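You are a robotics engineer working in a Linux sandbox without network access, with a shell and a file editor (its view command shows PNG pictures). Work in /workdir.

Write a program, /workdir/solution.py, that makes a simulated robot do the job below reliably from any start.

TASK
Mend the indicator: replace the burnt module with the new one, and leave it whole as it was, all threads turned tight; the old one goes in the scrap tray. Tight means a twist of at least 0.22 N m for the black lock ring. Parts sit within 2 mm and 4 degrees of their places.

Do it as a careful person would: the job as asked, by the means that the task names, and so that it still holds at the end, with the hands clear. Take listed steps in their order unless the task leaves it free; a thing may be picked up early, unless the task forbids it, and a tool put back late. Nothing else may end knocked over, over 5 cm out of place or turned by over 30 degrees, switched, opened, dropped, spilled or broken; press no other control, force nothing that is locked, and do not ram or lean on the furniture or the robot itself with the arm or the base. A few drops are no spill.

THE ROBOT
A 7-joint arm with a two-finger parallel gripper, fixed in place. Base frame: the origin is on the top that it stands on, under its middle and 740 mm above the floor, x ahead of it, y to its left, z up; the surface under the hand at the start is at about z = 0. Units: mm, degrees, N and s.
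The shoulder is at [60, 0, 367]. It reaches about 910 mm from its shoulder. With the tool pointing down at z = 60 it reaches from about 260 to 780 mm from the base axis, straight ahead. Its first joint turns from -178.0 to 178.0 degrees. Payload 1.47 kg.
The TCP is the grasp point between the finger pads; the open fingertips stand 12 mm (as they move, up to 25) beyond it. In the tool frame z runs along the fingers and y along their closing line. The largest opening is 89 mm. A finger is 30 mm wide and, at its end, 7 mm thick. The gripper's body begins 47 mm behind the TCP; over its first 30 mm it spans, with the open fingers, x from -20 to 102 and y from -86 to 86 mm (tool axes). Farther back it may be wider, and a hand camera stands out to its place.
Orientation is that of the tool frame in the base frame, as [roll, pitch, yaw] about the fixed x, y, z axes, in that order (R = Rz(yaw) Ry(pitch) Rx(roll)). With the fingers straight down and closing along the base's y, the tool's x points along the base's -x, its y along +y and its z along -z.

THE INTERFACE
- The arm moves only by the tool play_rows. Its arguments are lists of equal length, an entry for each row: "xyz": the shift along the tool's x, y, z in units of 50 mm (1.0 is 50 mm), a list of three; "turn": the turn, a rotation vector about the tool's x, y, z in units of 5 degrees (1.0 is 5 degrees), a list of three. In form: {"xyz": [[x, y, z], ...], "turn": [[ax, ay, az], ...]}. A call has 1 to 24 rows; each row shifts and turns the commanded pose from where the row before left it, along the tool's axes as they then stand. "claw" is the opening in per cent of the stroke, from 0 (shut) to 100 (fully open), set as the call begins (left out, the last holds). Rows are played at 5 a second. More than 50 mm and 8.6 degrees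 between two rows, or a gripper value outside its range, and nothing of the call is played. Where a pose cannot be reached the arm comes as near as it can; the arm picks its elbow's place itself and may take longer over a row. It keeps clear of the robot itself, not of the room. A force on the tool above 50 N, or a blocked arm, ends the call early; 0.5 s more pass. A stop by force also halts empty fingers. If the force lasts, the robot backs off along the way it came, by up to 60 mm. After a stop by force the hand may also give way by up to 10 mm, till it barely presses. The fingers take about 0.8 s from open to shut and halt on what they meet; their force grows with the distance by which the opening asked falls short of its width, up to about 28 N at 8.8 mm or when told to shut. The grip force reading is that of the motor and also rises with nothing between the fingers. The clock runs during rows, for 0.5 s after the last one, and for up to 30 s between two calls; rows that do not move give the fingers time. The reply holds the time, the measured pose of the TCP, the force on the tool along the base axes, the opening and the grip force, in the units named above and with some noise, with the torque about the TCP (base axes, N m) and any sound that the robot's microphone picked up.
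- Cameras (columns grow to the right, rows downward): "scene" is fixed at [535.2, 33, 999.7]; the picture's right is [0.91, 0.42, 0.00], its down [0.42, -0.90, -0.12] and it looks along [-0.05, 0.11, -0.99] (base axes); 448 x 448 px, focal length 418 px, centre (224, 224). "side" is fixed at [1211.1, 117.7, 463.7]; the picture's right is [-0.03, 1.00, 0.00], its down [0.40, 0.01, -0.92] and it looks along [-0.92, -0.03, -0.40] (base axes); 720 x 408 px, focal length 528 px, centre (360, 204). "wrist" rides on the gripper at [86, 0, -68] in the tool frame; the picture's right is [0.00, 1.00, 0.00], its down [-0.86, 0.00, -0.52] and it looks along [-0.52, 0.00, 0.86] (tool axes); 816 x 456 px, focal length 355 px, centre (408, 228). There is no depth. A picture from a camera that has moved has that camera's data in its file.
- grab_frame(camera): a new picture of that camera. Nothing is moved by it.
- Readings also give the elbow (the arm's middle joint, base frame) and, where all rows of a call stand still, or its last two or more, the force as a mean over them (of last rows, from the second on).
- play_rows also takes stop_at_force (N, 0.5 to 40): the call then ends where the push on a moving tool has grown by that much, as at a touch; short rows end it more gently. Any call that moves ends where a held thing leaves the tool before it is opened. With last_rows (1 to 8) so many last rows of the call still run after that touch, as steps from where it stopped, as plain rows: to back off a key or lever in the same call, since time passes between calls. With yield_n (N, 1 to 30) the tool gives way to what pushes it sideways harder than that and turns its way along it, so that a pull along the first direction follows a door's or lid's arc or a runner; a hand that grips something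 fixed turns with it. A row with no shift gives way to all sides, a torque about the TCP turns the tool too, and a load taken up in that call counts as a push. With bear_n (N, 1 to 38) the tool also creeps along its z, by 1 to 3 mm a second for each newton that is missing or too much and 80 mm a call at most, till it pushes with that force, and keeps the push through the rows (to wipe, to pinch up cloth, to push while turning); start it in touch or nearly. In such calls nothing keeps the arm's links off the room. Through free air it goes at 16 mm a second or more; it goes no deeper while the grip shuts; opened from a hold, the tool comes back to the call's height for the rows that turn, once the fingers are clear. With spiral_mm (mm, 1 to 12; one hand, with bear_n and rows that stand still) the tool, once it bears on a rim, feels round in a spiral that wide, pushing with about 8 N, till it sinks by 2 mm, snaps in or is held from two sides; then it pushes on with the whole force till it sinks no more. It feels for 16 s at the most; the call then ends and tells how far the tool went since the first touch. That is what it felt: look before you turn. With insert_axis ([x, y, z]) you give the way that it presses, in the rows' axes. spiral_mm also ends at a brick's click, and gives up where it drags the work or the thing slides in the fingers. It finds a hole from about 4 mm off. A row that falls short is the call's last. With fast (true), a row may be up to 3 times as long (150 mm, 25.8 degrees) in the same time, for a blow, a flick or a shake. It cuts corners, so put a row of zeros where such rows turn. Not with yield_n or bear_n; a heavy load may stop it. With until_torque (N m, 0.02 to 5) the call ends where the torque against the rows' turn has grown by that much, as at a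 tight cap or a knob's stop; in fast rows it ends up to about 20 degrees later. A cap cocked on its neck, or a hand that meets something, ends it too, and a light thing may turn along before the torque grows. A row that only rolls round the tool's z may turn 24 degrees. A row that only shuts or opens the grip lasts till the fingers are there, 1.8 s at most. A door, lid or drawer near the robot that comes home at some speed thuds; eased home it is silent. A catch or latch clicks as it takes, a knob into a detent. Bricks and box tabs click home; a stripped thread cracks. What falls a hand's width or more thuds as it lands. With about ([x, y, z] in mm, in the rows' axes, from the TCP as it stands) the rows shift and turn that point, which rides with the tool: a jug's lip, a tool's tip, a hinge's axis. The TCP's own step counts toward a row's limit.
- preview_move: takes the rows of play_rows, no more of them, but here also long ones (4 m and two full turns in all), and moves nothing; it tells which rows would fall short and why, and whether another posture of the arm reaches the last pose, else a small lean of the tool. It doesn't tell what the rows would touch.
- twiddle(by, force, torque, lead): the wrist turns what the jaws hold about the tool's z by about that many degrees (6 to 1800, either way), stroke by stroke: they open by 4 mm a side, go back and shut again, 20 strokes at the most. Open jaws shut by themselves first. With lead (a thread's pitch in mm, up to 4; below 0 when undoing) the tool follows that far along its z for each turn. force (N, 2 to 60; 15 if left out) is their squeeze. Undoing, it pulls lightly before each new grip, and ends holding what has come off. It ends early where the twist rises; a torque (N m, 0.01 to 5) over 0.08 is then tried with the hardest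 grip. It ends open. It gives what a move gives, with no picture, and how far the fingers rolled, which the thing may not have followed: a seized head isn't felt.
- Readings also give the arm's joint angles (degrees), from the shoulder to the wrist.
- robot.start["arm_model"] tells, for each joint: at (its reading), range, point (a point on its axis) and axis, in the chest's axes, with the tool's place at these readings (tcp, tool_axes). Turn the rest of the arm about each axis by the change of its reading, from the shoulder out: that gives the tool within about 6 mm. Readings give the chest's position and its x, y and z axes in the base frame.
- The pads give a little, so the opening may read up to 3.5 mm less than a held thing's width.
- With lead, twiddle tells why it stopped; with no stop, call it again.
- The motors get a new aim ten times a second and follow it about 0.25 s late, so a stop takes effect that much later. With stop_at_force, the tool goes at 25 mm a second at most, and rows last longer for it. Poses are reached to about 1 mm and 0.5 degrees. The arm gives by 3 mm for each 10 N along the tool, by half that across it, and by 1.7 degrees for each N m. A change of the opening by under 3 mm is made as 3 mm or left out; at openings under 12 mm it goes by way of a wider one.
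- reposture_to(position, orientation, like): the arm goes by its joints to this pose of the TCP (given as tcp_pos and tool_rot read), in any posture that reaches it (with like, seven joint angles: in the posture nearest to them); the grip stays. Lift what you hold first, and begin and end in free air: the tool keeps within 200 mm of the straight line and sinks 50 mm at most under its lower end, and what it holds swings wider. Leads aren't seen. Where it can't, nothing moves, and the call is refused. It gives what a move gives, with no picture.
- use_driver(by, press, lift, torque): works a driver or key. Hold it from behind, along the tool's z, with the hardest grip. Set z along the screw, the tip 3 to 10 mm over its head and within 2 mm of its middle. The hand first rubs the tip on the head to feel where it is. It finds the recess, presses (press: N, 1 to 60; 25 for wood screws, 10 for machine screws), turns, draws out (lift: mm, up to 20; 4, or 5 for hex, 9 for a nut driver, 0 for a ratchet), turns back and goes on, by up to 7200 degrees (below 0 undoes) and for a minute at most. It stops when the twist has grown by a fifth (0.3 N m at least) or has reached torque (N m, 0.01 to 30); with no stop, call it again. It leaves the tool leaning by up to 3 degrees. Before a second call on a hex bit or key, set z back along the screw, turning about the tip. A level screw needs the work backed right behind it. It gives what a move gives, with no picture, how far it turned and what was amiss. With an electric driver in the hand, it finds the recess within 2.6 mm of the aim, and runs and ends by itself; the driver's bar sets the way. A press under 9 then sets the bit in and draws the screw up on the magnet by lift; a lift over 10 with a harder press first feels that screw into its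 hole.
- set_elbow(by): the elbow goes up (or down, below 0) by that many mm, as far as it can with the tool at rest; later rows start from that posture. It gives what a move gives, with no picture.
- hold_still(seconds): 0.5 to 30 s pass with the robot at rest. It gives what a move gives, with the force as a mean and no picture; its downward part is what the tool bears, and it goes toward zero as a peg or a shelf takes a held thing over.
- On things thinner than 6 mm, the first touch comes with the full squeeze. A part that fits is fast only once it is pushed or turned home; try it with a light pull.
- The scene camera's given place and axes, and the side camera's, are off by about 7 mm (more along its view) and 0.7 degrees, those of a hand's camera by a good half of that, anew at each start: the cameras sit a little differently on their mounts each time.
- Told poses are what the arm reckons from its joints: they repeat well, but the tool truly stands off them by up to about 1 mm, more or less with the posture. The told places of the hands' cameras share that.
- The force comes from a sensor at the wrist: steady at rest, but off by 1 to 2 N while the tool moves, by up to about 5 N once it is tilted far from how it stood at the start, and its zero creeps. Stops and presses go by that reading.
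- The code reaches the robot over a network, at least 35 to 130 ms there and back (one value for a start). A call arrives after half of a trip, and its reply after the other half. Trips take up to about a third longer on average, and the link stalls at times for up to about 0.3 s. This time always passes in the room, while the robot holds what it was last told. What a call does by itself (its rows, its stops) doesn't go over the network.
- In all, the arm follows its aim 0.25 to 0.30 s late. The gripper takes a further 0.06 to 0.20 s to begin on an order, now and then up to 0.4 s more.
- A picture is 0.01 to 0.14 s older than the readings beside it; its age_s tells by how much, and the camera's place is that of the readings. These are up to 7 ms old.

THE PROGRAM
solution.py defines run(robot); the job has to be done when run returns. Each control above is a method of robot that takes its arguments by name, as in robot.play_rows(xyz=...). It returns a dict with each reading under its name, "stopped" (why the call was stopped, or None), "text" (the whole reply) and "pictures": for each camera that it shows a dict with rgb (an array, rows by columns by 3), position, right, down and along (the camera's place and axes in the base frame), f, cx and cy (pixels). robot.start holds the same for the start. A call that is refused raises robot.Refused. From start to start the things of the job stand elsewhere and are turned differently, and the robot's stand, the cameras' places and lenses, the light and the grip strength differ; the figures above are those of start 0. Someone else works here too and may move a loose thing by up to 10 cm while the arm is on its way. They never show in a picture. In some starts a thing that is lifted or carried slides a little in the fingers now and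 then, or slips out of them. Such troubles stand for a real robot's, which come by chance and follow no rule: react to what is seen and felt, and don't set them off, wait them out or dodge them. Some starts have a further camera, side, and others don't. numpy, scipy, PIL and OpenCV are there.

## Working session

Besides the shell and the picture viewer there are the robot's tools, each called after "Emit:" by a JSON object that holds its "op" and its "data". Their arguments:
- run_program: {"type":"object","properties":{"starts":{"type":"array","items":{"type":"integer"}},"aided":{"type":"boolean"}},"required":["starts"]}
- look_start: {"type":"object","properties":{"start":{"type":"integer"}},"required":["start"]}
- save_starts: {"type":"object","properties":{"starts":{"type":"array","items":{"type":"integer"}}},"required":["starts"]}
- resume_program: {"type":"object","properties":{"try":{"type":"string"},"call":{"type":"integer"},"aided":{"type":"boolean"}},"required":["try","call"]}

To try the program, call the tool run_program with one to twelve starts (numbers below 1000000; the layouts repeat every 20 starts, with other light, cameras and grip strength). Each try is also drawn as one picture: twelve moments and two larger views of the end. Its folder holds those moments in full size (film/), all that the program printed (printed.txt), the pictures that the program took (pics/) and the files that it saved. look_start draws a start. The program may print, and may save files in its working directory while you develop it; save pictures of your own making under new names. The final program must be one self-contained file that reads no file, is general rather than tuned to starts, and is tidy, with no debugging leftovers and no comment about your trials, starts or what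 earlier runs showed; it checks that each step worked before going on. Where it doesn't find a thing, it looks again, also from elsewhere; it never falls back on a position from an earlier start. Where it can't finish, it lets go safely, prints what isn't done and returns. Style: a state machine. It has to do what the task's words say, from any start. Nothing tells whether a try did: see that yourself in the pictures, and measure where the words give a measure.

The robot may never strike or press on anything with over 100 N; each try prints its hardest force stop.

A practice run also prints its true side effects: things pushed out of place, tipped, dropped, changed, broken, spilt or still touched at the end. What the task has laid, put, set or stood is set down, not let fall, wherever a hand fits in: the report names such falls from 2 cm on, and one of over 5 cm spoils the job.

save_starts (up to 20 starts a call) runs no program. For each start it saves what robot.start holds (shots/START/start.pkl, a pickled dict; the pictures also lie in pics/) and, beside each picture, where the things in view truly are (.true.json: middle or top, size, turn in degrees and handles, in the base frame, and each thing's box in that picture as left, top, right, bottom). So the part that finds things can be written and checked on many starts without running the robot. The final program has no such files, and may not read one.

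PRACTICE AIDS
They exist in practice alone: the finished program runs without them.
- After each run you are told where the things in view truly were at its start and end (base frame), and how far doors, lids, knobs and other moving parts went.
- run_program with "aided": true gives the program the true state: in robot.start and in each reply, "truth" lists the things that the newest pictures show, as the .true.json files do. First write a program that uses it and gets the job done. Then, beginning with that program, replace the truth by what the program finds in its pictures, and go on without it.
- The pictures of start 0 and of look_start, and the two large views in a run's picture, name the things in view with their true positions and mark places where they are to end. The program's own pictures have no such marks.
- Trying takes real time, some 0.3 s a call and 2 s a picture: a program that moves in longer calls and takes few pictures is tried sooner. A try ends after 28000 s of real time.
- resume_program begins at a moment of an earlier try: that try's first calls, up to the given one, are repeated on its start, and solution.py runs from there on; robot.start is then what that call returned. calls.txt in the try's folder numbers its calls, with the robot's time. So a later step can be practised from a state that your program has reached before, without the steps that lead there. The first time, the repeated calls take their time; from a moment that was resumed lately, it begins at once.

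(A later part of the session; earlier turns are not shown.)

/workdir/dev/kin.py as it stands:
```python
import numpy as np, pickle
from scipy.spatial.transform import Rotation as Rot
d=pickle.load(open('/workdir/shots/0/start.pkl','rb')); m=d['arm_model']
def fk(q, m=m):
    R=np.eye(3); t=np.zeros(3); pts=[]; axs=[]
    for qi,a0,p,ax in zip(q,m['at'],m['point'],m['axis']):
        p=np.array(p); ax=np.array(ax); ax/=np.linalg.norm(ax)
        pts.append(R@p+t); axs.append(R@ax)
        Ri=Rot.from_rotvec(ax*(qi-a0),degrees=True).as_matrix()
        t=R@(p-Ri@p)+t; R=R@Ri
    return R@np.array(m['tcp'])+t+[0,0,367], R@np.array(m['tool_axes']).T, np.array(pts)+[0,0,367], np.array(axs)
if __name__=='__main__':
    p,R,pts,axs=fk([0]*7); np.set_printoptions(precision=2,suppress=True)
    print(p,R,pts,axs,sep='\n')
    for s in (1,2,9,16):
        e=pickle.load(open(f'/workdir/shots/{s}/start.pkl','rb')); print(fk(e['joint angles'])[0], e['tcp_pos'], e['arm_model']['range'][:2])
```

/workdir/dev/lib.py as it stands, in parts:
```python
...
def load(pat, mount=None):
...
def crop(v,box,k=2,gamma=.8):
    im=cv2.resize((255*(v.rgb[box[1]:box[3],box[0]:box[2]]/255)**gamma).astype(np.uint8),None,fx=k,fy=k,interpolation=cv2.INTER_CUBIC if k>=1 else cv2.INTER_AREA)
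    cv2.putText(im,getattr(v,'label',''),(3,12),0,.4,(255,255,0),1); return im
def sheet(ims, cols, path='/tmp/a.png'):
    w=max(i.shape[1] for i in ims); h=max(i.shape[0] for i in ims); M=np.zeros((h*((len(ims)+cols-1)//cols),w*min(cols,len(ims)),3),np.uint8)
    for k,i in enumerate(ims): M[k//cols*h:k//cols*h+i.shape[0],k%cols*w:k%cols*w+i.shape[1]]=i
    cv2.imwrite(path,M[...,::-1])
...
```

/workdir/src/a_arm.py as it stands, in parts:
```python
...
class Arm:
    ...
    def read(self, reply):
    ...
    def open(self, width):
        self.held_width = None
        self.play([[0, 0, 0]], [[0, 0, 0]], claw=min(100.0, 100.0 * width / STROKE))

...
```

```bash
cd /workdir && python3 - <<'E'
import json,glob,pickle
import numpy as np
for s in range(20):
    T={}
    for f in glob.glob(f'shots/{s}/pics/*.true.json')+glob.glob(f'shots/{s}/*.true.json'):
        d=json.load(open(f))
        for t in (d if isinstance(d,list) else d.get('things',[])): T[t['name']]=t
    def c(n):
        t=T.get(n); 
        return '-' if t is None else '(%4.0f,%4.0f) r%3.0f'%(t['centre'][0],t['centre'][1],np.hypot(t['centre'][0]-60,t['centre'][1]))
    print(s,'lamp',c('amber dome'),'spares',c('spares tray'),'scrap',c('scrap tray'),'leaf',c('leaflet'), T.get('amber dome',{}).get('yaw'))
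E
python3 dev/kin.py
```

```text
0 lamp ( 450,  70) r396 spares ( 682,  67) r626 scrap ( 230, -20) r171 leaf ( 405,-258) r431 180.0
1 lamp ( 400,-370) r502 spares ( 191,-401) r422 scrap - leaf - 0.0
2 lamp ( 450, -30) r391 spares ( 678, -21) r618 scrap ( 230,-120) r208 leaf ( 327,-358) r447 180.0
3 lamp ( 550,  70) r495 spares - scrap - leaf - 180.0
4 lamp ( 500,  20) r440 spares ( 657, -25) r598 scrap - leaf - 180.0
5 lamp ( 550,  70) r495 spares - scrap ( 330, -20) r271 leaf ( 534,-216) r521 -180.0
6 lamp ( 550, 120) r504 spares ( 732,   0) r672 scrap ( 330,  30) r272 leaf ( 483,-216) r475 180.0
7 lamp ( 500, 120) r456 spares - scrap - leaf - 180.0
8 lamp ( 450,  70) r396 spares ( 594,   9) r534 scrap ( 230, -20) r171 leaf ( 475,-248) r483 180.0
9 lamp ( 280, 450) r501 spares - scrap ( 370, 230) r386 leaf ( 558, 441) r665 -90.0
10 lamp ( 500,  20) r440 spares - scrap ( 280, -70) r231 leaf ( 579,-278) r589 180.0
11 lamp ( 450, -30) r391 spares - scrap - leaf - 180.0
12 lamp ( 516,-120) r472 spares ( 471, 158) r440 scrap - leaf - -45.0
13 lamp ( 500,-230) r496 spares - scrap ( 280,-320) r388 leaf - 180.0
14 lamp ( 450, -80) r398 spares - scrap - leaf - -180.0
15 lamp ( 450, 280) r480 spares ( 232, 411) r446 scrap - leaf - 0.0
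16 lamp ( 550,  20) r490 spares ( 758, -45) r699 scrap ( 330, -70) r279 leaf ( 484,-268) r502 180.0
17 lamp ( 400,  20) r341 spares ( 547, -83) r494 scrap ( 180, -70) r139 leaf ( 333,-274) r387 -180.0
18 lamp ( 500,  70) r446 spares - scrap ( 280, -20) r221 leaf - -180.0
19 lamp ( 350, -80) r301 spares - scrap ( 130,-170) r184 leaf ( 238,-423) r459 180.0
[ -40.96    0.06 1249.24]
[[-1.  0.  0.]
 [-0. -1.  0.]
 [ 0.  0.  1.]]
[[  60.      0.    367.  ]
 [  60.      0.    367.  ]
 [  60.1     0.02  660.02]
 [ 112.61   -0.07  659.98]
 [  35.04   -0.03 1002.44]
 [  35.04   -0.03 1002.44]
 [ -40.98    0.05 1099.43]]
[[ 0.  0.  1.]
 [ 0.  1.  0.]
 [ 0.  0.  1.]
 [-0.  1. -0.]
 [ 0.  0.  1.]
 [-0.  1. -0.]
 [ 0.  0.  1.]]
[  31.6  -465.04  319.31] [31.2, -464.6, 318.5] [[-175.0, 175.0], [-116.0, 118.0]]
[461.35 -38.16 288.75] [461.1, -38.6, 288.9] [[-175.0, 175.0], [-116.0, 118.0]]
[242.03 297.47 351.56] [241.9, 297.4, 351.5] [[-175.0, 175.0], [-116.0, 118.0]]
[460.25 -47.08 324.73] [460.4, -47.2, 324.8] [[-175.0, 175.0], [-116.0, 118.0]]
```

```bash
cd /workdir && for d in runs/019_start30 runs/020_start21 runs/020_start25 runs/020_start37; do echo "== $d"; grep -E "cal |measure|feel -11|SEAT|elbow|TIGHT|VERIFY|end;" $d/printed.txt | cut -c1-200; done
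```

```text
== runs/019_start30
  23.4   cal [-1.56  3.12  0.22  0.23  0.15  0.04] score 0.94 [499.81  19.58   0.13] ([500.0, 20.0, 65.0], 'tilt', 0, 'yaw', 180.0)
  39.8   cal [-1.69  2.68  0.46  0.27  0.12  0.09] score 0.92 [499.94  19.57   0.17] ([500.0, 20.0, 65.0], 'tilt', 0, 'yaw', 180.0)
 154.8   measure dome [499.74  19.81  65.5 ] d [-0.21  0.23 -0.  ] tcp [499.9  18.6  82.6] h 2.9 p 0.5 w 62.6 #13 T ([500.0, 20.0, 65.0], 'tilt', 0, 'yaw', 180.0)
 157.2   measure dome [499.74  18.34  65.5 ] d [-0.25 -0.11 -0.  ] tcp [499.9  18.5  82.7] h 2.9 p 0.5 w 42.0 #14 T ([500.0, 18.0, 65.0], 'tilt', 0, 'yaw', 180.0)
 191.5   measure diffuser [500.09  19.02  69.85] d [ 0.15 -0.56 -0.  ] tcp [499.7  19.1  90.5] h 2.7 p -0.2 w 50.0 #18 T ([500.0, 19.0, 70.0], 'tilt', 0, 'yaw', 180.0)
 194.5   measure diffuser [499.99  19.07  69.85] d [ 0.03 -0.02 -0.  ] tcp [499.6  19.   90.6] h 2.6 p -0.3 w 35.7 #19 T ([500.0, 19.0, 70.0], 'tilt', 0, 'yaw', 180.0)
 227.5   measure reflector [499.74  19.01  56.  ] d [-0.2  -0.57 -0.  ] tcp [499.6  19.5  74.7] h 2.3 p -0.0 w 49.7 #23 T ([500.0, 19.0, 56.0], 'tilt', 0, 'yaw', 180.0)
 230.4   measure reflector [499.75  19.39  56.  ] d [-0.2  -0.05 -0.  ] tcp [499.7  19.5  74.8] h 2.3 p -0.0 w 35.3 #24 T ([500.0, 19.0, 56.0], 'tilt', 0, 'yaw', 180.0)
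 264.1   measure burnt module [499.74  19.67  50.7 ] d [-0.2  0.1  0. ] tcp [500.3  19.4  75.7] h 2.7 p 0.4 w 36.0 #28 T ([500.0, 20.0, 51.0], 'tilt', 0, 'yaw', 180.0)
 266.5   measure burnt module [499.74  19.2   50.7 ] d [-0.21 -0.09  0.  ] tcp [500.3  19.4  75.7] h 2.7 p 0.4 w 22.0 #29 T ([500.0, 19.0, 51.0], 'tilt', 0, 'yaw', 180.0)
 324.9   measure new module [651.79 -40.38  11.09] d [-0.1   0.08 -0.  ] tcp [651.6 -40.4  35.4] h -3.5 p -0.3 w 21.7 #37 T ([652.0, -41.0, 11.0], 'tilt', 0, 'yaw', 169.0)
 324.9 SEAT newmodule q [-10.  50.   7.  95.  -9.  36.   5.]
 333.3   feel -11.0 True [499.2  20.2  75.4] p 1.1 [0.0, -0.1, 0.3] foot 44.4 off [0.23 0.68]
 364.5   measure reflector [499.69 -80.44  11.53] d [-0.29 -0.02  0.  ] tcp [499.4 -80.6  30.2] h 17.3 p 0.2 w 35.3 #43 T ([500.0, -80.0, 12.0], 'tilt', 0, 'yaw', -166.0)
 364.5 SEAT reflector q [-18.  33.   6. 131. -11.  16. -19.]
 408.8   measure diffuser [389.75 139.42   7.34] d [-0.52 -0.01  0.  ] tcp [390.2 139.4  28.2] h -12.8 p -0.2 w 35.7 #49 T ([390.0, 139.0, 8.0], 'tilt', 0, 'yaw', 164.0)
 408.8 SEAT diffuser q [ 19.  26.   2. 149.  -7.   6.  41.]
 452.3   measure dome [641.02  99.78  21.21] d [-0.3 -0.   0. ] tcp [641.4  99.7  38.7] h -13.1 p -0.1 w 42.0 #55 T ([641.0, 100.0, 21.0], 'tilt', 0, 'yaw', 164.0)
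 452.3 SEAT dome q [12. 48. -2. 97.  3. 35. 21.]
 502.8   measure lock ring [499.86 150.12   8.05] d [-0.02 -0.07  0.  ] tcp [500.3 150.3  23.3] h 18.7 p 0.1 w 58.1 #61 T ([500.0, 150.0, 8.0], 'tilt', 0, 'yaw', -4.0)
 502.8 SEAT lockring q [ 18.  36.   1. 127.  -2.  17.   1.]
4589.8 end; setbacks 26 cpu 678
== runs/020_start21
  22.4   cal [ 5.06  6.01 -2.48 -0.24 -0.26 -0.08] score 0.92 [ 399.74 -369.97    0.15] ([400.0, -370.0, 65.0], 'tilt', 0, 'yaw', 0.0)
  37.8   cal [ 4.5   5.09 -2.75 -0.11 -0.48  0.33] score 0.93 [ 399.65 -369.76    0.65] ([400.0, -370.0, 65.0], 'tilt', 0, 'yaw', 0.0)
 148.8   measure dome [ 399.4  -370.07   65.5 ] d [-0.09 -0.17  0.  ] tcp [ 399.4 -370.    82.4] h -47.5 p -0.2 w 42.1 #13 T ([400.0, -370.0, 65.0], 'tilt', 0, 'yaw', 0.0)
 185.2   measure diffuser [ 399.18 -370.08   69.85] d [-0.13 -0.01  0.  ] tcp [ 399.2 -370.    89.5] h -47.5 p 0.1 w 35.6 #17 T ([400.0, -370.0, 70.0], 'tilt', 0, 'yaw', 0.0)
 220.2   measure reflector [ 399.3  -369.48   56.  ] d [-0.48  0.16  0.  ] tcp [ 399.6 -369.4   75. ] h -47.4 p -0.3 w 35.2 #21 T ([400.0, -370.0, 56.0], 'tilt', 0, 'yaw', 0.0)
 251.4   measure burnt module [ 398.3  -369.39   50.7 ] d [-1.04  0.65  0.  ] tcp [ 399.3 -370.    76.5] h -47.5 p 0.1 w 22.1 #25 T ([400.0, -370.0, 51.0], 'tilt', 0, 'yaw', 0.0)
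 301.9   measure new module [ 190.36 -399.49   10.7 ] d [-0.25  0.16 -0.  ] tcp [ 190.6 -399.5   35.3] h -72.4 p 0.1 w 21.6 #33 T ([191.0, -401.0, 11.0], 'tilt', 0, 'yaw', 5.0)
 301.9 SEAT newmodule q [-79.  29.   5. 137. -12.  14.   9.]
 312.1   feel -11.0 True [ 399.6 -369.3   77.5] p 0.4 [-0.4, -0.2, 0.5] foot 46.2 off [-0.09  0.35]
 317.6   feel -11.0 True [ 399.5 -369.2   75.2] p 0.3 [-0.4, -0.2, 0.8] foot 43.9 off [-0.35  0.37]
 346.1   measure reflector [ 399.83 -269.95   12.  ] d [-0.17  0.36  0.  ] tcp [ 400.  -270.3   31.1] h -98.8 p -0.4 w 35.2 #40 T ([400.0, -271.0, 12.0], 'tilt', 0, 'yaw', -51.0)
 346.1 SEAT reflector q [-45.  32.   5. 134.  -9.  15.  67.]
 386.4   measure diffuser [ 279.8  -519.57    7.85] d [ 0.2  -0.35  0.  ] tcp [ 279.6 -519.3   27.1] h -38.7 p -0.1 w 35.6 #46 T ([280.0, -520.0, 8.0], 'tilt', 0, 'yaw', 9.0)
 386.4 SEAT diffuser q [-79.  48.  12. 103. -17.  32. -17.]
 426.6   measure dome [ 529.37 -380.59   21.5 ] d [ 0.08 -0.22 -0.  ] tcp [ 529.1 -380.3   39.3] h -38.4 p -0.3 w 42.1 #52 T ([530.0, -381.0, 21.0], 'tilt', 0, 'yaw', 9.0)
 426.6 SEAT dome q [-52.  52.  15.  92. -19.  39.  11.]
 477.7   measure lock ring [ 389.25 -499.99    8.  ] d [-0.42  0.31  0.  ] tcp [ 389.8 -500.5   23.8] h -56.6 p -0.2 w 58.0 #58 T ([390.0, -501.0, 8.0], 'tilt', 0, 'yaw', 150.0)
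 477.7 SEAT lockring q [-66.  53.  11.  92. -15.  37.   9.]
 507.4 TIGHTEN  q [-62.  26.  14. 121. -12.  34.   8.]
 600.6 VERIFY  q [-52.  34.   4. 120.  -5.  26.  34.]
 620.2 end; setbacks 0 cpu 15
== runs/020_start25
  22.4   cal [-3.45  0.45 -2.57 -0.51  0.09 -0.03] score 0.92 [550.62  70.62  -0.2 ] ([550.0, 70.0, 65.0], 'tilt', 0, 'yaw', 180.0)
  38.0   cal [-3.11 -0.45 -2.73 -0.39  0.14 -0.05] score 0.90 [550.62  70.62  -0.26] ([550.0, 70.0, 65.0], 'tilt', 0, 'yaw', 180.0)
 145.3   measure dome [550.35  69.91  65.5 ] d [-0.35 -0.18 -0.  ] tcp [550.6  70.2  83.1] h 8.3 p 0.2 w 41.7 #13 T ([550.0, 69.0, 65.0], 'tilt', 0, 'yaw', 180.0)
 179.6   measure diffuser [550.87  71.06  69.85] d [ 0.32 -0.04 -0.  ] tcp [550.6  71.   89.7] h 8.5 p 0.1 w 35.2 #17 T ([550.0, 70.0, 70.0], 'tilt', 0, 'yaw', 180.0)
 216.2   measure reflector [549.96  70.88  56.  ] d [-0.6  -0.16 -0.  ] tcp [550.5  70.9  74.4] h 8.5 p -0.0 w 34.9 #21 T ([550.0, 70.0, 56.0], 'tilt', 0, 'yaw', 180.0)
 261.5   measure burnt module [550.38  70.26  50.7 ] d [-0.27 -0.22  0.  ] tcp [550.4  70.4  75.4] h 8.2 p -0.2 w 21.6 #25 T ([550.0, 70.0, 51.0], 'tilt', 0, 'yaw', -180.0)
 320.9   measure new module [782.18  29.89  10.7 ] d [-0.32  0.05 -0.  ] tcp [778.7  29.9  35.1] h 2.6 p 10.1 w 21.6 #33 T ([782.0, 29.0, 11.0], 'tilt', 0, 'yaw', 167.0)
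 320.9 SEAT newmodule q [ 2. 68.  1. 63. -2. 39.  1.]
 354.9   measure new module [679.97  79.7    6.7 ] d [-0.82 -0.12 -0.  ] tcp [681.   79.8  31.4] h -5.1 p 0.2 w 21.6 #37 T ([680.0, 79.0, 7.0], 'tilt', 0, 'yaw', 160.0)
 354.9 SEAT newmodule q [ 7. 55.  0. 85. -1. 40. 13.]
 366.6   feel -11.0 True [551.9  70.5  78.2] p 0.4 [-0.3, -0.3, 0.3] foot 46.8 off [ 0.39 -0.49]
 373.5   feel -11.0 True [551.5  70.8  75.3] p 0.2 [-0.1, -0.4, 0.6] foot 43.9 off [-0.1  -0.15]
 406.7   measure reflector [600.55 -40.54  12.  ] d [-0.12 -0.19 -0.  ] tcp [600.8 -40.1  31.5] h 55.0 p 0.1 w 34.9 #44 T ([600.0, -41.0, 12.0], 'tilt', 0, 'yaw', -133.0)
 406.7 SEAT reflector q [-10.  43.   5. 109.  -8.  28. -54.]
 451.3   measure diffuser [660.59 189.74   7.85] d [ 0.01 -0.06 -0.  ] tcp [661.1 189.8  27.8] h -4.8 p -0.1 w 35.2 #50 T ([660.0, 189.0, 8.0], 'tilt', 0, 'yaw', 166.0)
 451.3 SEAT diffuser q [20. 57. -3. 83.  4. 41. 20.]
 491.2   measure dome [400.7 120.4  21.5] d [-0.26 -0.1  -0.  ] tcp [400.9 120.6  38.8] h -4.4 p -0.0 w 41.7 #56 T ([400.0, 119.0, 21.0], 'tilt', 0, 'yaw', 167.0)
 491.2 SEAT dome q [ 22.  23.  -2. 149.   3.   8.  22.]
 540.7   measure lock ring [549.74 199.78   8.  ] d [-0.31 -0.23 -0.  ] tcp [549.5 199.9  24.2] h 22.1 p -0.0 w 57.6 #62 T ([550.0, 199.0, 8.0], 'tilt', 0, 'yaw', -5.0)
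 540.7 SEAT lockring q [ 19.  43.   3. 112.  -6.  26.   4.]
 570.9 TIGHTEN  q [  8.  25.  -0. 123.  -0.  32.   0.]
 659.4 VERIFY  q [ 15.  34.  -6. 121.   8.  26.  13.]
 679.5 end; setbacks 1 cpu 13
== runs/020_start37
  23.0   cal [-0.15  4.28 -0.06  0.31 -0.23 -0.12] score 0.42 [402.89  22.89  -0.65] ([400.0, 20.0, 65.0], 'tilt', 0, 'yaw', 180.0)
  39.0   cal [ 1.7   5.06  1.6   0.64 -0.31  0.32] score 0.86 [400.22  19.66  -0.23] ([400.0, 20.0, 65.0], 'tilt', 0, 'yaw', 180.0)
 150.5   measure dome [400.12  19.13  65.5 ] d [-0.13 -0.1  -0.  ] tcp [400.3  19.2  82.4] h 3.5 p 0.3 w 42.0 #13 T ([400.0, 19.0, 65.0], 'tilt', 0, 'yaw', 180.0)
 187.2   measure diffuser [400.53  19.86  69.85] d [ 0.32 -0.12 -0.  ] tcp [400.4  20.1  89.6] h 3.0 p -0.0 w 35.5 #17 T ([400.0, 20.0, 70.0], 'tilt', 0, 'yaw', 180.0)
 222.3   measure reflector [400.16  19.82  56.  ] d [-0.05  0.03 -0.  ] tcp [400.4  19.7  74.9] h 3.4 p -0.1 w 35.2 #21 T ([400.0, 20.0, 56.0], 'tilt', 0, 'yaw', 180.0)
 257.5   measure burnt module [399.51  19.46  50.7 ] d [-0.73 -0.02  0.  ] tcp [400.6  19.5  76.2] h 3.1 p -0.0 w 22.1 #25 T ([400.0, 20.0, 51.0], 'tilt', 0, 'yaw', -180.0)
 334.2   measure new module [546.52 -84.02  10.7 ] d [-0.82 -0.41 -0.  ] tcp [546.8 -83.8  35.7] h 20.0 p -0.1 w 22.1 #33 T ([547.0, -83.0, 11.0], 'tilt', 0, 'yaw', -178.0)
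 334.2 SEAT newmodule q [-13.  37.   3. 121.  -5.  22. -26.]
 346.3   feel -11.0 True [400.3  20.4  78. ] p -0.1 [0.1, -0.1, 0.1] foot 46.3 off [-0.26  0.62]
 351.8   feel -11.0 True [400.4  20.   77.6] p -0.0 [-0.1, 0.0, 0.5] foot 45.9 off [-0.11  0.05]
 356.9   feel -11.0 True [400.7  19.7  78.4] p -0.1 [0.3, -0.1, 0.7] foot 46.7 off [ 0.14 -0.08]
 362.8   feel -11.0 True [400.1  19.9  75.5] p -0.1 [0.2, -0.1, 0.4] foot 43.8 off [-0.46  0.12]
 392.8   measure reflector [400.24 -80.34  12.  ] d [-0.05 -0.08 -0.  ] tcp [400.1 -80.3  31.3] h 44.8 p -0.2 w 35.2 #42 T ([400.0, -80.0, 12.0], 'tilt', 0, 'yaw', -138.0)
 392.8 SEAT reflector q [-10.  24.  -2. 151.   5.   4. -61.]
 433.3   measure diffuser [509.9  150.46   7.85] d [-0.12 -0.08 -0.  ] tcp [510.2 150.5  27.7] h -14.7 p -0.1 w 35.5 #48 T ([510.0, 151.0, 8.0], 'tilt', 0, 'yaw', 162.0)
 433.3 SEAT diffuser q [ 26.  36.  -6. 125.  11.  20.  25.]
 473.9   measure dome [559.82  50.43  21.5 ] d [-0.23 -0.01 -0.  ] tcp [560.2  50.4  38.9] h -14.9 p -0.0 w 42.0 #54 T ([560.0, 51.0, 21.0], 'tilt', 0, 'yaw', 161.0)
 473.9 SEAT dome q [ 21.  39. -14. 119.  21.  25.   6.]
 528.0   measure lock ring [400.11 149.59   8.  ] d [-0.21 -0.14 -0.  ] tcp [400.4 149.8  23.8] h 23.9 p -0.0 w 58.0 #60 T ([400.0, 150.0, 8.0], 'tilt', 0, 'yaw', 1.0)
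 528.0 SEAT lockring q [ 24.  28.  -0. 146.  -0.   6.   0.]
 560.2 TIGHTEN  q [ 16.   4. -13. 156.   2.  21.  -1.]
 644.7 VERIFY  q [ 24.  18. -15. 153.  28.  10.  -5.]
 665.4 end; setbacks 0 cpu 13
```

```bash
cd /workdir && ls runs/020_start25/ | head -100; cat > /tmp/v.py <<'E'
exec(open('/workdir/dev/lib.py').read())
vs=load('/workdir/runs/020_start25/shot_*burntmodule.pkl')[:1]+load('/workdir/runs/020_start25/shot_*seat_newmodule.pkl')[:1]+load('/workdir/runs/020_start39/shot_*seat_newmodule.pkl')[:1]+load('/workdir/runs/020_start37/shot_*seat_newmodule.pkl')[:1]
sheet([crop(v,(230,120,590,420),2) for v in vs],2)
E
python3 /tmp/v.py
```

```text
calls.txt
film
film.png
pics
printed.txt
shot_001_survey_lockring.pkl
shot_002_survey_lockring.pkl
shot_003_survey_lockring.pkl
shot_004_survey_lockring.pkl
shot_005_survey_lockring.pkl
shot_006_survey_lockring.pkl
shot_007_survey_lockring.pkl
shot_008_survey_lockring.pkl
shot_009_survey_lockring.pkl
shot_010_park_lockring.pkl
shot_011_locate_lockring.pkl
shot_012_locate_lockring.pkl
shot_013_pick_dome.pkl
shot_014_park_dome.pkl
shot_015_locate_dome.pkl
shot_016_locate_dome.pkl
shot_017_pick_diffuser.pkl
shot_018_park_diffuser.pkl
shot_019_locate_diffuser.pkl
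shot_020_locate_diffuser.pkl
shot_021_pick_reflector.pkl
shot_022_park_reflector.pkl
shot_023_locate_reflector.pkl
shot_024_locate_reflector.pkl
shot_025_pick_burntmodule.pkl
shot_026_scrap_burntmodule.pkl
shot_027_scrap_burntmodule.pkl
shot_028_locate_burntmodule.pkl
shot_029_locate_burntmodule.pkl
shot_030_locate_newmodule.pkl
shot_031_locate_newmodule.pkl
shot_032_locate_newmodule.pkl
shot_033_pick_newmodule.pkl
shot_034_park_newmodule.pkl
shot_035_locate_newmodule.pkl
shot_036_locate_newmodule.pkl
shot_037_pick_newmodule.pkl
shot_038_seat_newmodule.pkl
shot_039_seat_newmodule.pkl
shot_040_locate_newmodule.pkl
shot_041_locate_newmodule.pkl
shot_042_locate_reflector.pkl
shot_043_locate_reflector.pkl
shot_044_pick_reflector.pkl
shot_045_seat_reflector.pkl
shot_046_locate_reflector.pkl
shot_047_locate_reflector.pkl
shot_048_locate_diffuser.pkl
shot_049_locate_diffuser.pkl
shot_050_pick_diffuser.pkl
shot_051_seat_diffuser.pkl
shot_052_locate_diffuser.pkl
shot_053_locate_diffuser.pkl
shot_054_locate_dome.pkl
shot_055_locate_dome.pkl
shot_056_pick_dome.pkl
shot_057_seat_dome.pkl
shot_058_locate_dome.pkl
shot_059_locate_dome.pkl
shot_060_locate_lockring.pkl
shot_061_locate_lockring.pkl
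shot_062_pick_lockring.pkl
shot_063_seat_lockring.pkl
shot_064_locate_lockring.pkl
shot_065_locate_lockring.pkl
shot_066_verify_.pkl
shot_067_verify_.pkl
shot_068_verify_.pkl
shot_069_verify_.pkl
solution.py
```

View /tmp/a.png

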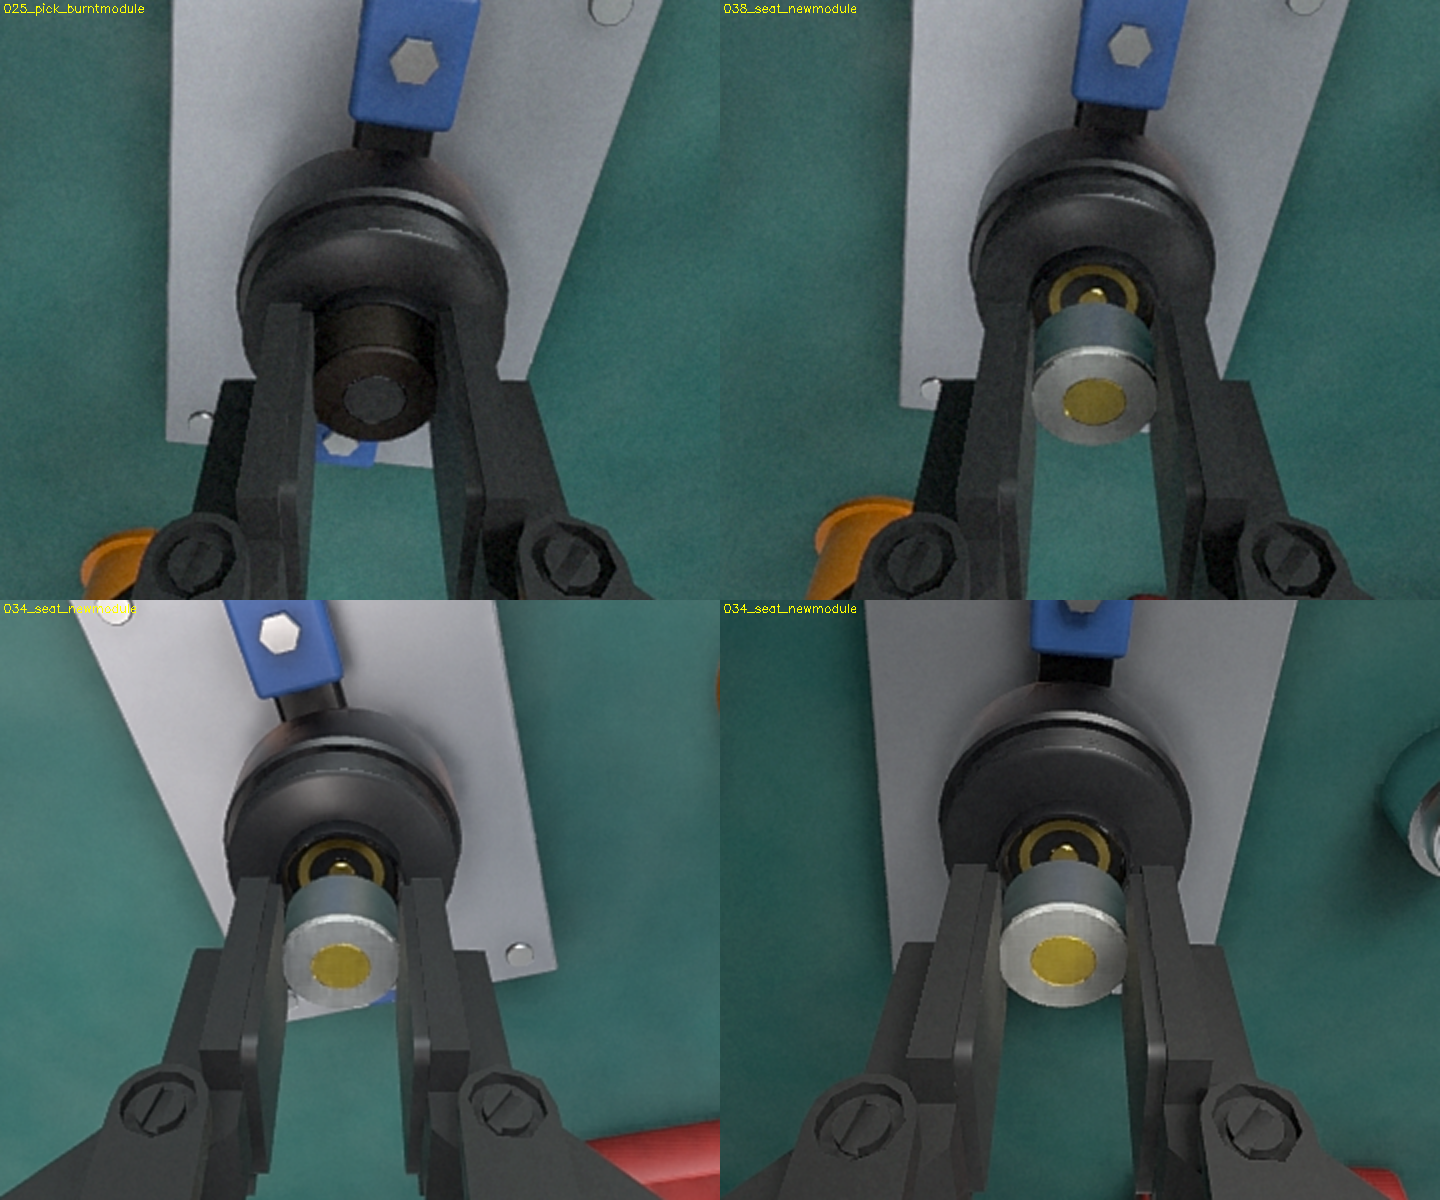

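```bash
cd /workdir && head -c 1500 runs/020_start39/calls.txt; echo; awk '$0 ~ /./' runs/020_start39/calls.txt | cut -c1-200 | sed -n '175,225p'
```

```text
1 0.8 s play_rows
2 1.9 s hold_still
3 1.9 s grab_frame
4 2.3 s grab_frame
5 3.7 s play_rows
6 7.5 s reposture_to
7 11.1 s play_rows
8 12.2 s hold_still
9 12.2 s grab_frame
10 14.9 s play_rows
11 15.9 s hold_still
12 16.0 s grab_frame
13 18.9 s play_rows
14 19.9 s hold_still
15 20.0 s grab_frame
16 22.6 s play_rows
17 23.7 s hold_still
18 23.8 s grab_frame
19 26.9 s play_rows
20 27.9 s hold_still
21 28.0 s grab_frame
22 30.6 s play_rows
23 31.7 s hold_still
24 31.7 s grab_frame
25 34.6 s play_rows
26 35.7 s hold_still
27 35.7 s grab_frame
28 38.4 s play_rows
29 39.4 s hold_still
30 39.5 s grab_frame
31 41.0 s play_rows
32 42.4 s play_rows
33 44.2 s play_rows
34 45.3 s play_rows
35 46.3 s play_rows
36 47.3 s play_rows
37 49.1 s play_rows
38 51.3 s play_rows
39 52.5 s play_rows
40 57.8 s play_rows
41 59.5 s play_rows
42 61.8 s play_rows
43 63.0 s play_rows
44 68.2 s play_rows
45 70.0 s play_rows
46 72.4 s play_rows
47 73.6 s play_rows
48 78.9 s play_rows
49 80.7 s play_rows
50 82.9 s play_rows
51 84.0 s play_rows
52 85.2 s play_rows
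53 90.4 s play_rows
54 91.5 s play_rows
55 92.5 s play_rows
56 94.2 s play_rows
57 96.5 s play_rows
58 97.6 s play_rows
59 98.6 s play_rows
60 103.8 s play_rows
61 105.6 s play_rows
62 107.8 s play_rows
63 109.5 s play_rows
64 111.1 s play_rows
65 114.8 s play_rows
66 116.2 s play_rows
67 117.2 s hold_still
68 117.3 s grab_frame
69 120.8 s play_rows
70 123.2 s play_rows
71 124.2 s play_rows
72 125.8 s play_rows
73 127.0 s play_rows
74 129.9 s play_r
175 276.6 s play_rows
176 277.7 s play_rows
177 278.7 s hold_still
178 278.8 s grab_frame
179 282.0 s play_rows
180 284.4 s play_rows
181 285.4 s play_rows
182 286.9 s play_rows
183 288.3 s play_rows
184 289.7 s play_rows
185 292.6 s play_rows
186 293.6 s hold_still
187 293.7 s grab_frame
188 296.5 s play_rows
189 298.0 s play_rows
190 299.0 s hold_still
191 299.1 s grab_frame
192 300.1 s play_rows
193 304.8 s play_rows
194 305.7 s set_elbow
195 309.7 s play_rows
196 312.5 s play_rows
197 313.6 s hold_still
198 313.6 s grab_frame
199 316.4 s play_rows
200 317.8 s set_elbow
201 321.8 s play_rows
202 324.8 s play_rows
203 325.9 s hold_still
204 325.9 s grab_frame
205 329.2 s play_rows
206 332.4 s play_rows
207 335.6 s play_rows
208 336.7 s hold_still
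209 336.8 s grab_frame
210 338.3 s play_rows
211 339.3 s play_rows
212 342.0 s play_rows
213 343.0 s play_rows
214 344.0 s play_rows
215 345.0 s play_rows
216 346.3 s play_rows
217 347.3 s hold_still
218 347.4 s grab_frame
219 349.1 s play_rows
220 351.3 s play_rows
221 352.4 s hold_still
222 352.4 s grab_frame
223 353.7 s play_rows
224 354.7 s play_rows
225 355.7 s play_rows
```

View /workdir/runs/020_start39/film.png

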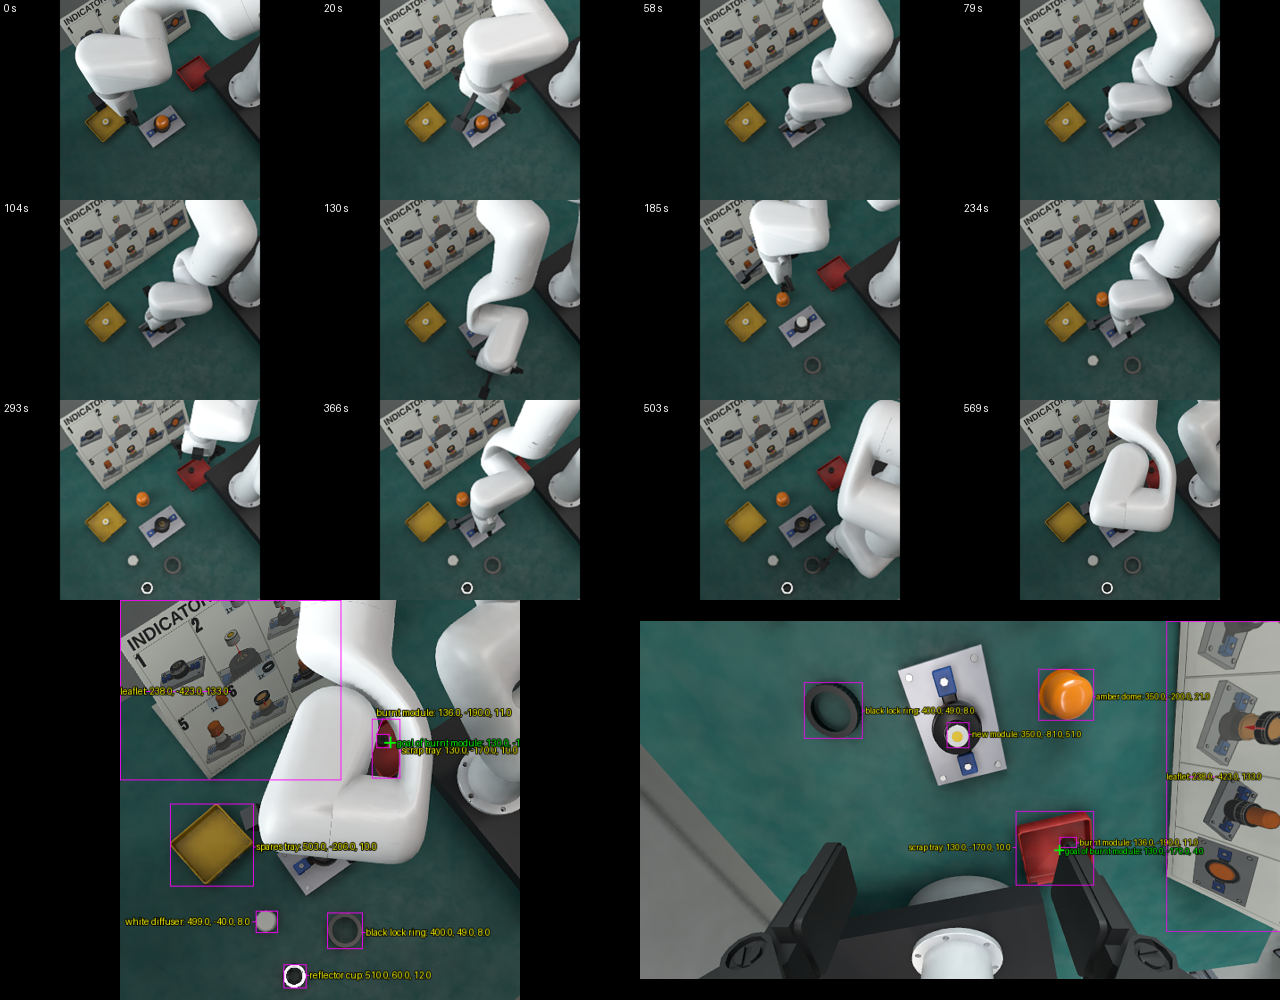

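```bash
cd /workdir && for d in runs/020_start21 runs/020_start25 runs/020_start37; do echo "== $d"; sed -n '/TIGHTEN/,$p' $d/printed.txt | cut -c1-200; grep -E "study lock ring" $d/printed.txt | cut -c1-200; done; ls runs; ls old dev
```

```text
== runs/020_start21
 507.4 TIGHTEN  q [-62.  26.  14. 121. -12.  34.   8.]
 513.6   feel -21.6 False [ 399.6 -370.6   66.1] p 0.4 [-0.4, 0.1, 0.4] 
 525.8   turn (160.0, 10.0) {'until_torque': 0.15} False by 160.2 [ 399.6 -369.9   63.5] [-0.6, 1.0, 3.6] Tz 0.03 w 57.5
 541.1   turn (160.0, 10.0) {'until_torque': 0.15} False by 160.3 [ 399.7 -369.8   62.6] [-0.8, 0.6, 3.0] Tz 0.04 w 56.8
 554.6   turn (160.0, 10.0) {'until_torque': 0.15} False by 160.1 [ 400.  -369.8   61.9] [2.0, 1.2, 2.5] Tz 0.04 w 57.3
 568.6   turn (160.0, 10.0) {'until_torque': 0.15} False by 160.3 [ 400.1 -369.6   60. ] [-1.2, 3.8, 3.3] Tz 0.04 w 57.5
 582.4   turn (160.0, 10.0) {'until_torque': 0.15} False by 160.0 [ 399.8 -369.9   60.5] [-0.9, 0.6, 3.1] Tz 0.05 w 57.5
 593.2   turn (160.0, 10.0) {'until_torque': 0.15} True by 98.7 [ 399.9 -370.2   58.7] [0.2, -0.7, 0.6] Tz -0.02 w 57.3
 594.5   turn (-8.0, 2.0) {} False by -7.9 [ 399.9 -370.2   58.8] [0.2, -0.3, 0.8] Tz -0.01 w 57.3
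 600.6   turn (24.0, 1.0) {'until_torque': 0.55} True by 19.2 [ 399.8 -369.9   58.6] [0.3, -0.1, 0.6] Tz 0.1 w 56.8
 600.6 VERIFY  q [-52.  34.   4. 120.  -5.  26.  34.]
 609.6   study lock ring like 0.66/0.66 n2 raw [ 399.62 -369.94   43.17] tilt 1.2 -> [ 399.62 -369.94   43.17] #63 T ([400.0, -370.0, 43.0], 'tilt', 0, 'yaw', -21.0)
 617.6   study dome like 0.93/0.93 n2 raw [ 399.71 -370.11   65.76] tilt 0.4 -> [ 399.71 -370.11   65.76] #65 T ([400.0, -370.0, 65.0], 'tilt', 0, 'yaw', 0.0)
 617.6 LEAVE  q [-56.  24.   8. 121.  -6.  36.   4.]
the indicator is mended
 620.2 end; setbacks 0 cpu 15
 135.0   study lock ring like 0.64/0.64 n26 raw [ 389.73 -500.46    8.42] tilt 0.4 -> [ 389.7  -500.24    8.  ] #12 T ([390.0, -501.0, 8.0], 'tilt', 0, 'yaw', 150.0)
 465.7   study lock ring like 0.63/0.63 n26 raw [ 389.74 -500.58    8.54] tilt 0.4 -> [ 389.65 -500.31    8.  ] #57 T ([390.0, -501.0, 8.0], 'tilt', 0, 'yaw', 150.0)
 507.4   study lock ring like 0.68/0.68 n2 raw [ 399.56 -369.72   48.3 ] tilt 1.0 -> [ 399.56 -369.72   48.3 ] #61 T ([400.0, -370.0, 48.0], 'tilt', 0, 'yaw', 160.0)
 609.6   study lock ring like 0.66/0.66 n2 raw [ 399.62 -369.94   43.17] tilt 1.2 -> [ 399.62 -369.94   43.17] #63 T ([400.0, -370.0, 43.0], 'tilt', 0, 'yaw', -21.0)
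== runs/020_start25
 570.9 TIGHTEN  q [  8.  25.  -0. 123.  -0.  32.   0.]
 577.1   feel -21.5 False [551.1  70.2  65.4] p 0.2 [-0.1, -0.4, 0.3] 
 585.9   turn (160.0, 10.0) {'until_torque': 0.15} False by 160.2 [550.2  70.7  62.7] [-0.4, -0.1, 2.2] Tz 0.05 w 57.6
 599.9   turn (160.0, 10.0) {'until_torque': 0.15} False by 160.2 [550.6  70.1  61.7] [0.4, 0.1, 3.5] Tz 0.04 w 58.0
 614.7   turn (160.0, 10.0) {'until_torque': 0.15} False by 160.1 [550.4  70.5  61.4] [-1.1, 0.0, 2.9] Tz 0.05 w 58.0
 628.7   turn (160.0, 10.0) {'until_torque': 0.15} False by 160.2 [550.   71.6  60.6] [-2.1, 1.0, 3.2] Tz 0.04 w 58.0
 642.5   turn (160.0, 10.0) {'until_torque': 0.15} False by 159.8 [550.1  70.9  58.3] [-0.5, 0.2, 0.3] Tz 0.0 w 57.6
 654.2   turn (160.0, 10.0) {'until_torque': 0.15} True by 100.0 [550.7  70.8  58.6] [0.4, 0.5, 0.8] Tz -0.25 w 57.1
 655.6   turn (-8.0, 2.0) {} False by -8.7 [550.8  70.8  58.6] [0.1, -0.7, 0.7] Tz 0.01 w 56.8
 659.4   turn (24.0, 1.0) {'until_torque': 0.55} True by 8.0 [550.7  70.8  58.4] [-0.1, -0.3, 0.4] Tz -0.13 w 57.1
 659.4 VERIFY  q [ 15.  34.  -6. 121.   8.  26.  13.]
 668.7   study lock ring like 0.71/0.71 n2 raw [550.45  70.54  42.9 ] tilt 1.7 -> [550.45  70.54  42.9 ] #67 T ([550.0, 70.0, 43.0], 'tilt', 0, 'yaw', 159.0)
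 676.8   study dome like 0.94/0.94 n2 raw [551.31  70.64  65.19] tilt 0.3 -> [551.31  70.64  65.19] #69 T ([551.0, 70.0, 65.0], 'tilt', 0, 'yaw', 179.0)
 676.8 LEAVE  q [ 14.  22.  -6. 123.   3.  35.  -2.]
the indicator is mended
 679.5 end; setbacks 1 cpu 13
 134.0   study lock ring like 0.73/0.73 n2 raw [550.31 199.67   8.02] tilt 0.4 -> [550.3  199.73   8.  ] #12 T ([550.0, 199.0, 8.0], 'tilt', 0, 'yaw', -5.0)
 528.3   study lock ring like 0.73/0.73 n2 raw [550.1  199.8    7.95] tilt 0.3 -> [550.14 199.79   8.  ] #61 T ([550.0, 199.0, 8.0], 'tilt', 0, 'yaw', -5.0)
 570.9   study lock ring like 0.77/0.77 n2 raw [550.32  70.55  47.92] tilt 1.6 -> [550.32  70.55  47.92] #65 T ([550.0, 70.0, 48.0], 'tilt', 0, 'yaw', -19.0)
 668.7   study lock ring like 0.71/0.71 n2 raw [550.45  70.54  42.9 ] tilt 1.7 -> [550.45  70.54  42.9 ] #67 T ([550.0, 70.0, 43.0], 'tilt', 0, 'yaw', 159.0)
== runs/020_start37
 560.2 TIGHTEN  q [ 16.   4. -13. 156.   2.  21.  -1.]
 566.3   feel -20.9 False [399.7  19.8  64.9] p -0.0 [-0.2, -0.2, 0.3] 
 578.1   turn (160.0, 10.0) {'until_torque': 0.15} False by 160.3 [400.1  19.2  62. ] [-1.2, -1.6, 3.8] Tz 0.04 w 57.1
 591.5   turn (160.0, 10.0) {'until_torque': 0.15} False by 160.1 [400.   19.2  61.2] [-0.9, -1.4, -0.1] Tz 0.0 w 57.6
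 604.4   turn (160.0, 10.0) {'until_torque': 0.15} False by 159.8 [400.2  19.1  60.6] [-0.9, 0.0, 0.3] Tz 0.04 w 58.0
 616.3   turn (160.0, 10.0) {'until_torque': 0.15} False by 160.4 [399.8  19.8  59. ] [-0.9, 0.8, 0.2] Tz 0.01 w 58.0
 629.3   turn (160.0, 10.0) {'until_torque': 0.15} False by 160.0 [399.9  19.2  58.9] [-2.2, -1.1, 2.3] Tz 0.02 w 58.0
 640.2   turn (160.0, 10.0) {'until_torque': 0.15} True by 100.1 [401.   19.1  57.7] [2.1, -0.2, 0.3] Tz -0.21 w 57.6
 641.6   turn (-8.0, 2.0) {} False by -8.3 [399.6  19.4  57.6] [0.6, -0.1, 0.3] Tz -0.2 w 56.9
 644.7   turn (24.0, 1.0) {'until_torque': 0.55} True by 5.0 [399.4  19.5  57.6] [-0.6, 0.2, 0.8] Tz 0.15 w 57.1
 644.7 VERIFY  q [ 24.  18. -15. 153.  28.  10.  -5.]
 654.4   study lock ring like 0.75/0.75 n2 raw [400.04  19.31  42.59] tilt 1.8 -> [400.04  19.31  42.59] #65 T ([400.0, 20.0, 43.0], 'tilt', 0, 'yaw', 157.0)
 662.7   study dome like 0.96/0.96 n2 raw [400.35  19.4   65.05] tilt 0.2 -> [400.35  19.4   65.05] #67 T ([400.0, 20.0, 65.0], 'tilt', 0, 'yaw', 180.0)
 662.7 LEAVE  q [ 37.  -1. -34. 156.  -0.  25.   0.]
the indicator is mended
 665.4 end; setbacks 0 cpu 13
 137.4   study lock ring like 0.68/0.68 n2 raw [400.55 149.02   7.98] tilt 0.2 -> [400.57 149.01   8.  ] #12 T ([401.0, 149.0, 8.0], 'tilt', 0, 'yaw', 1.0)
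 512.9   study lock ring like 0.69/0.69 n2 raw [400.68 148.94   8.05] tilt 0.3 -> [400.67 148.94   8.  ] #59 T ([401.0, 149.0, 8.0], 'tilt', 0, 'yaw', 1.0)
 560.2   study lock ring like 0.74/0.74 n2 raw [399.92  19.68  47.38] tilt 1.0 -> [399.92  19.68  47.38] #63 T ([400.0, 20.0, 48.0], 'tilt', 0, 'yaw', -21.0)
 654.4   study lock ring like 0.75/0.75 n2 raw [400.04  19.31  42.59] tilt 1.8 -> [400.04  19.31  42.59] #65 T ([400.0, 20.0, 43.0], 'tilt', 0, 'yaw', 157.0)
002_start9
003_start0
004_start0
005_start0
006_start0
007_start0
008_start0
009_start10
009_start4
010_start10
011_start10
012_start10
013_start10
013_start23
014_start30
015_start30
016_start30
017_start30
018_start30
019_start30
020_start21
020_start25
020_start37
020_start39
dev:
base.py
exp_common.py
geo.py
kin.py
lib.py
mont.py
rec.py
t1.py
t2.py
t3.py
t4.py
t5.py

old:
src1
```

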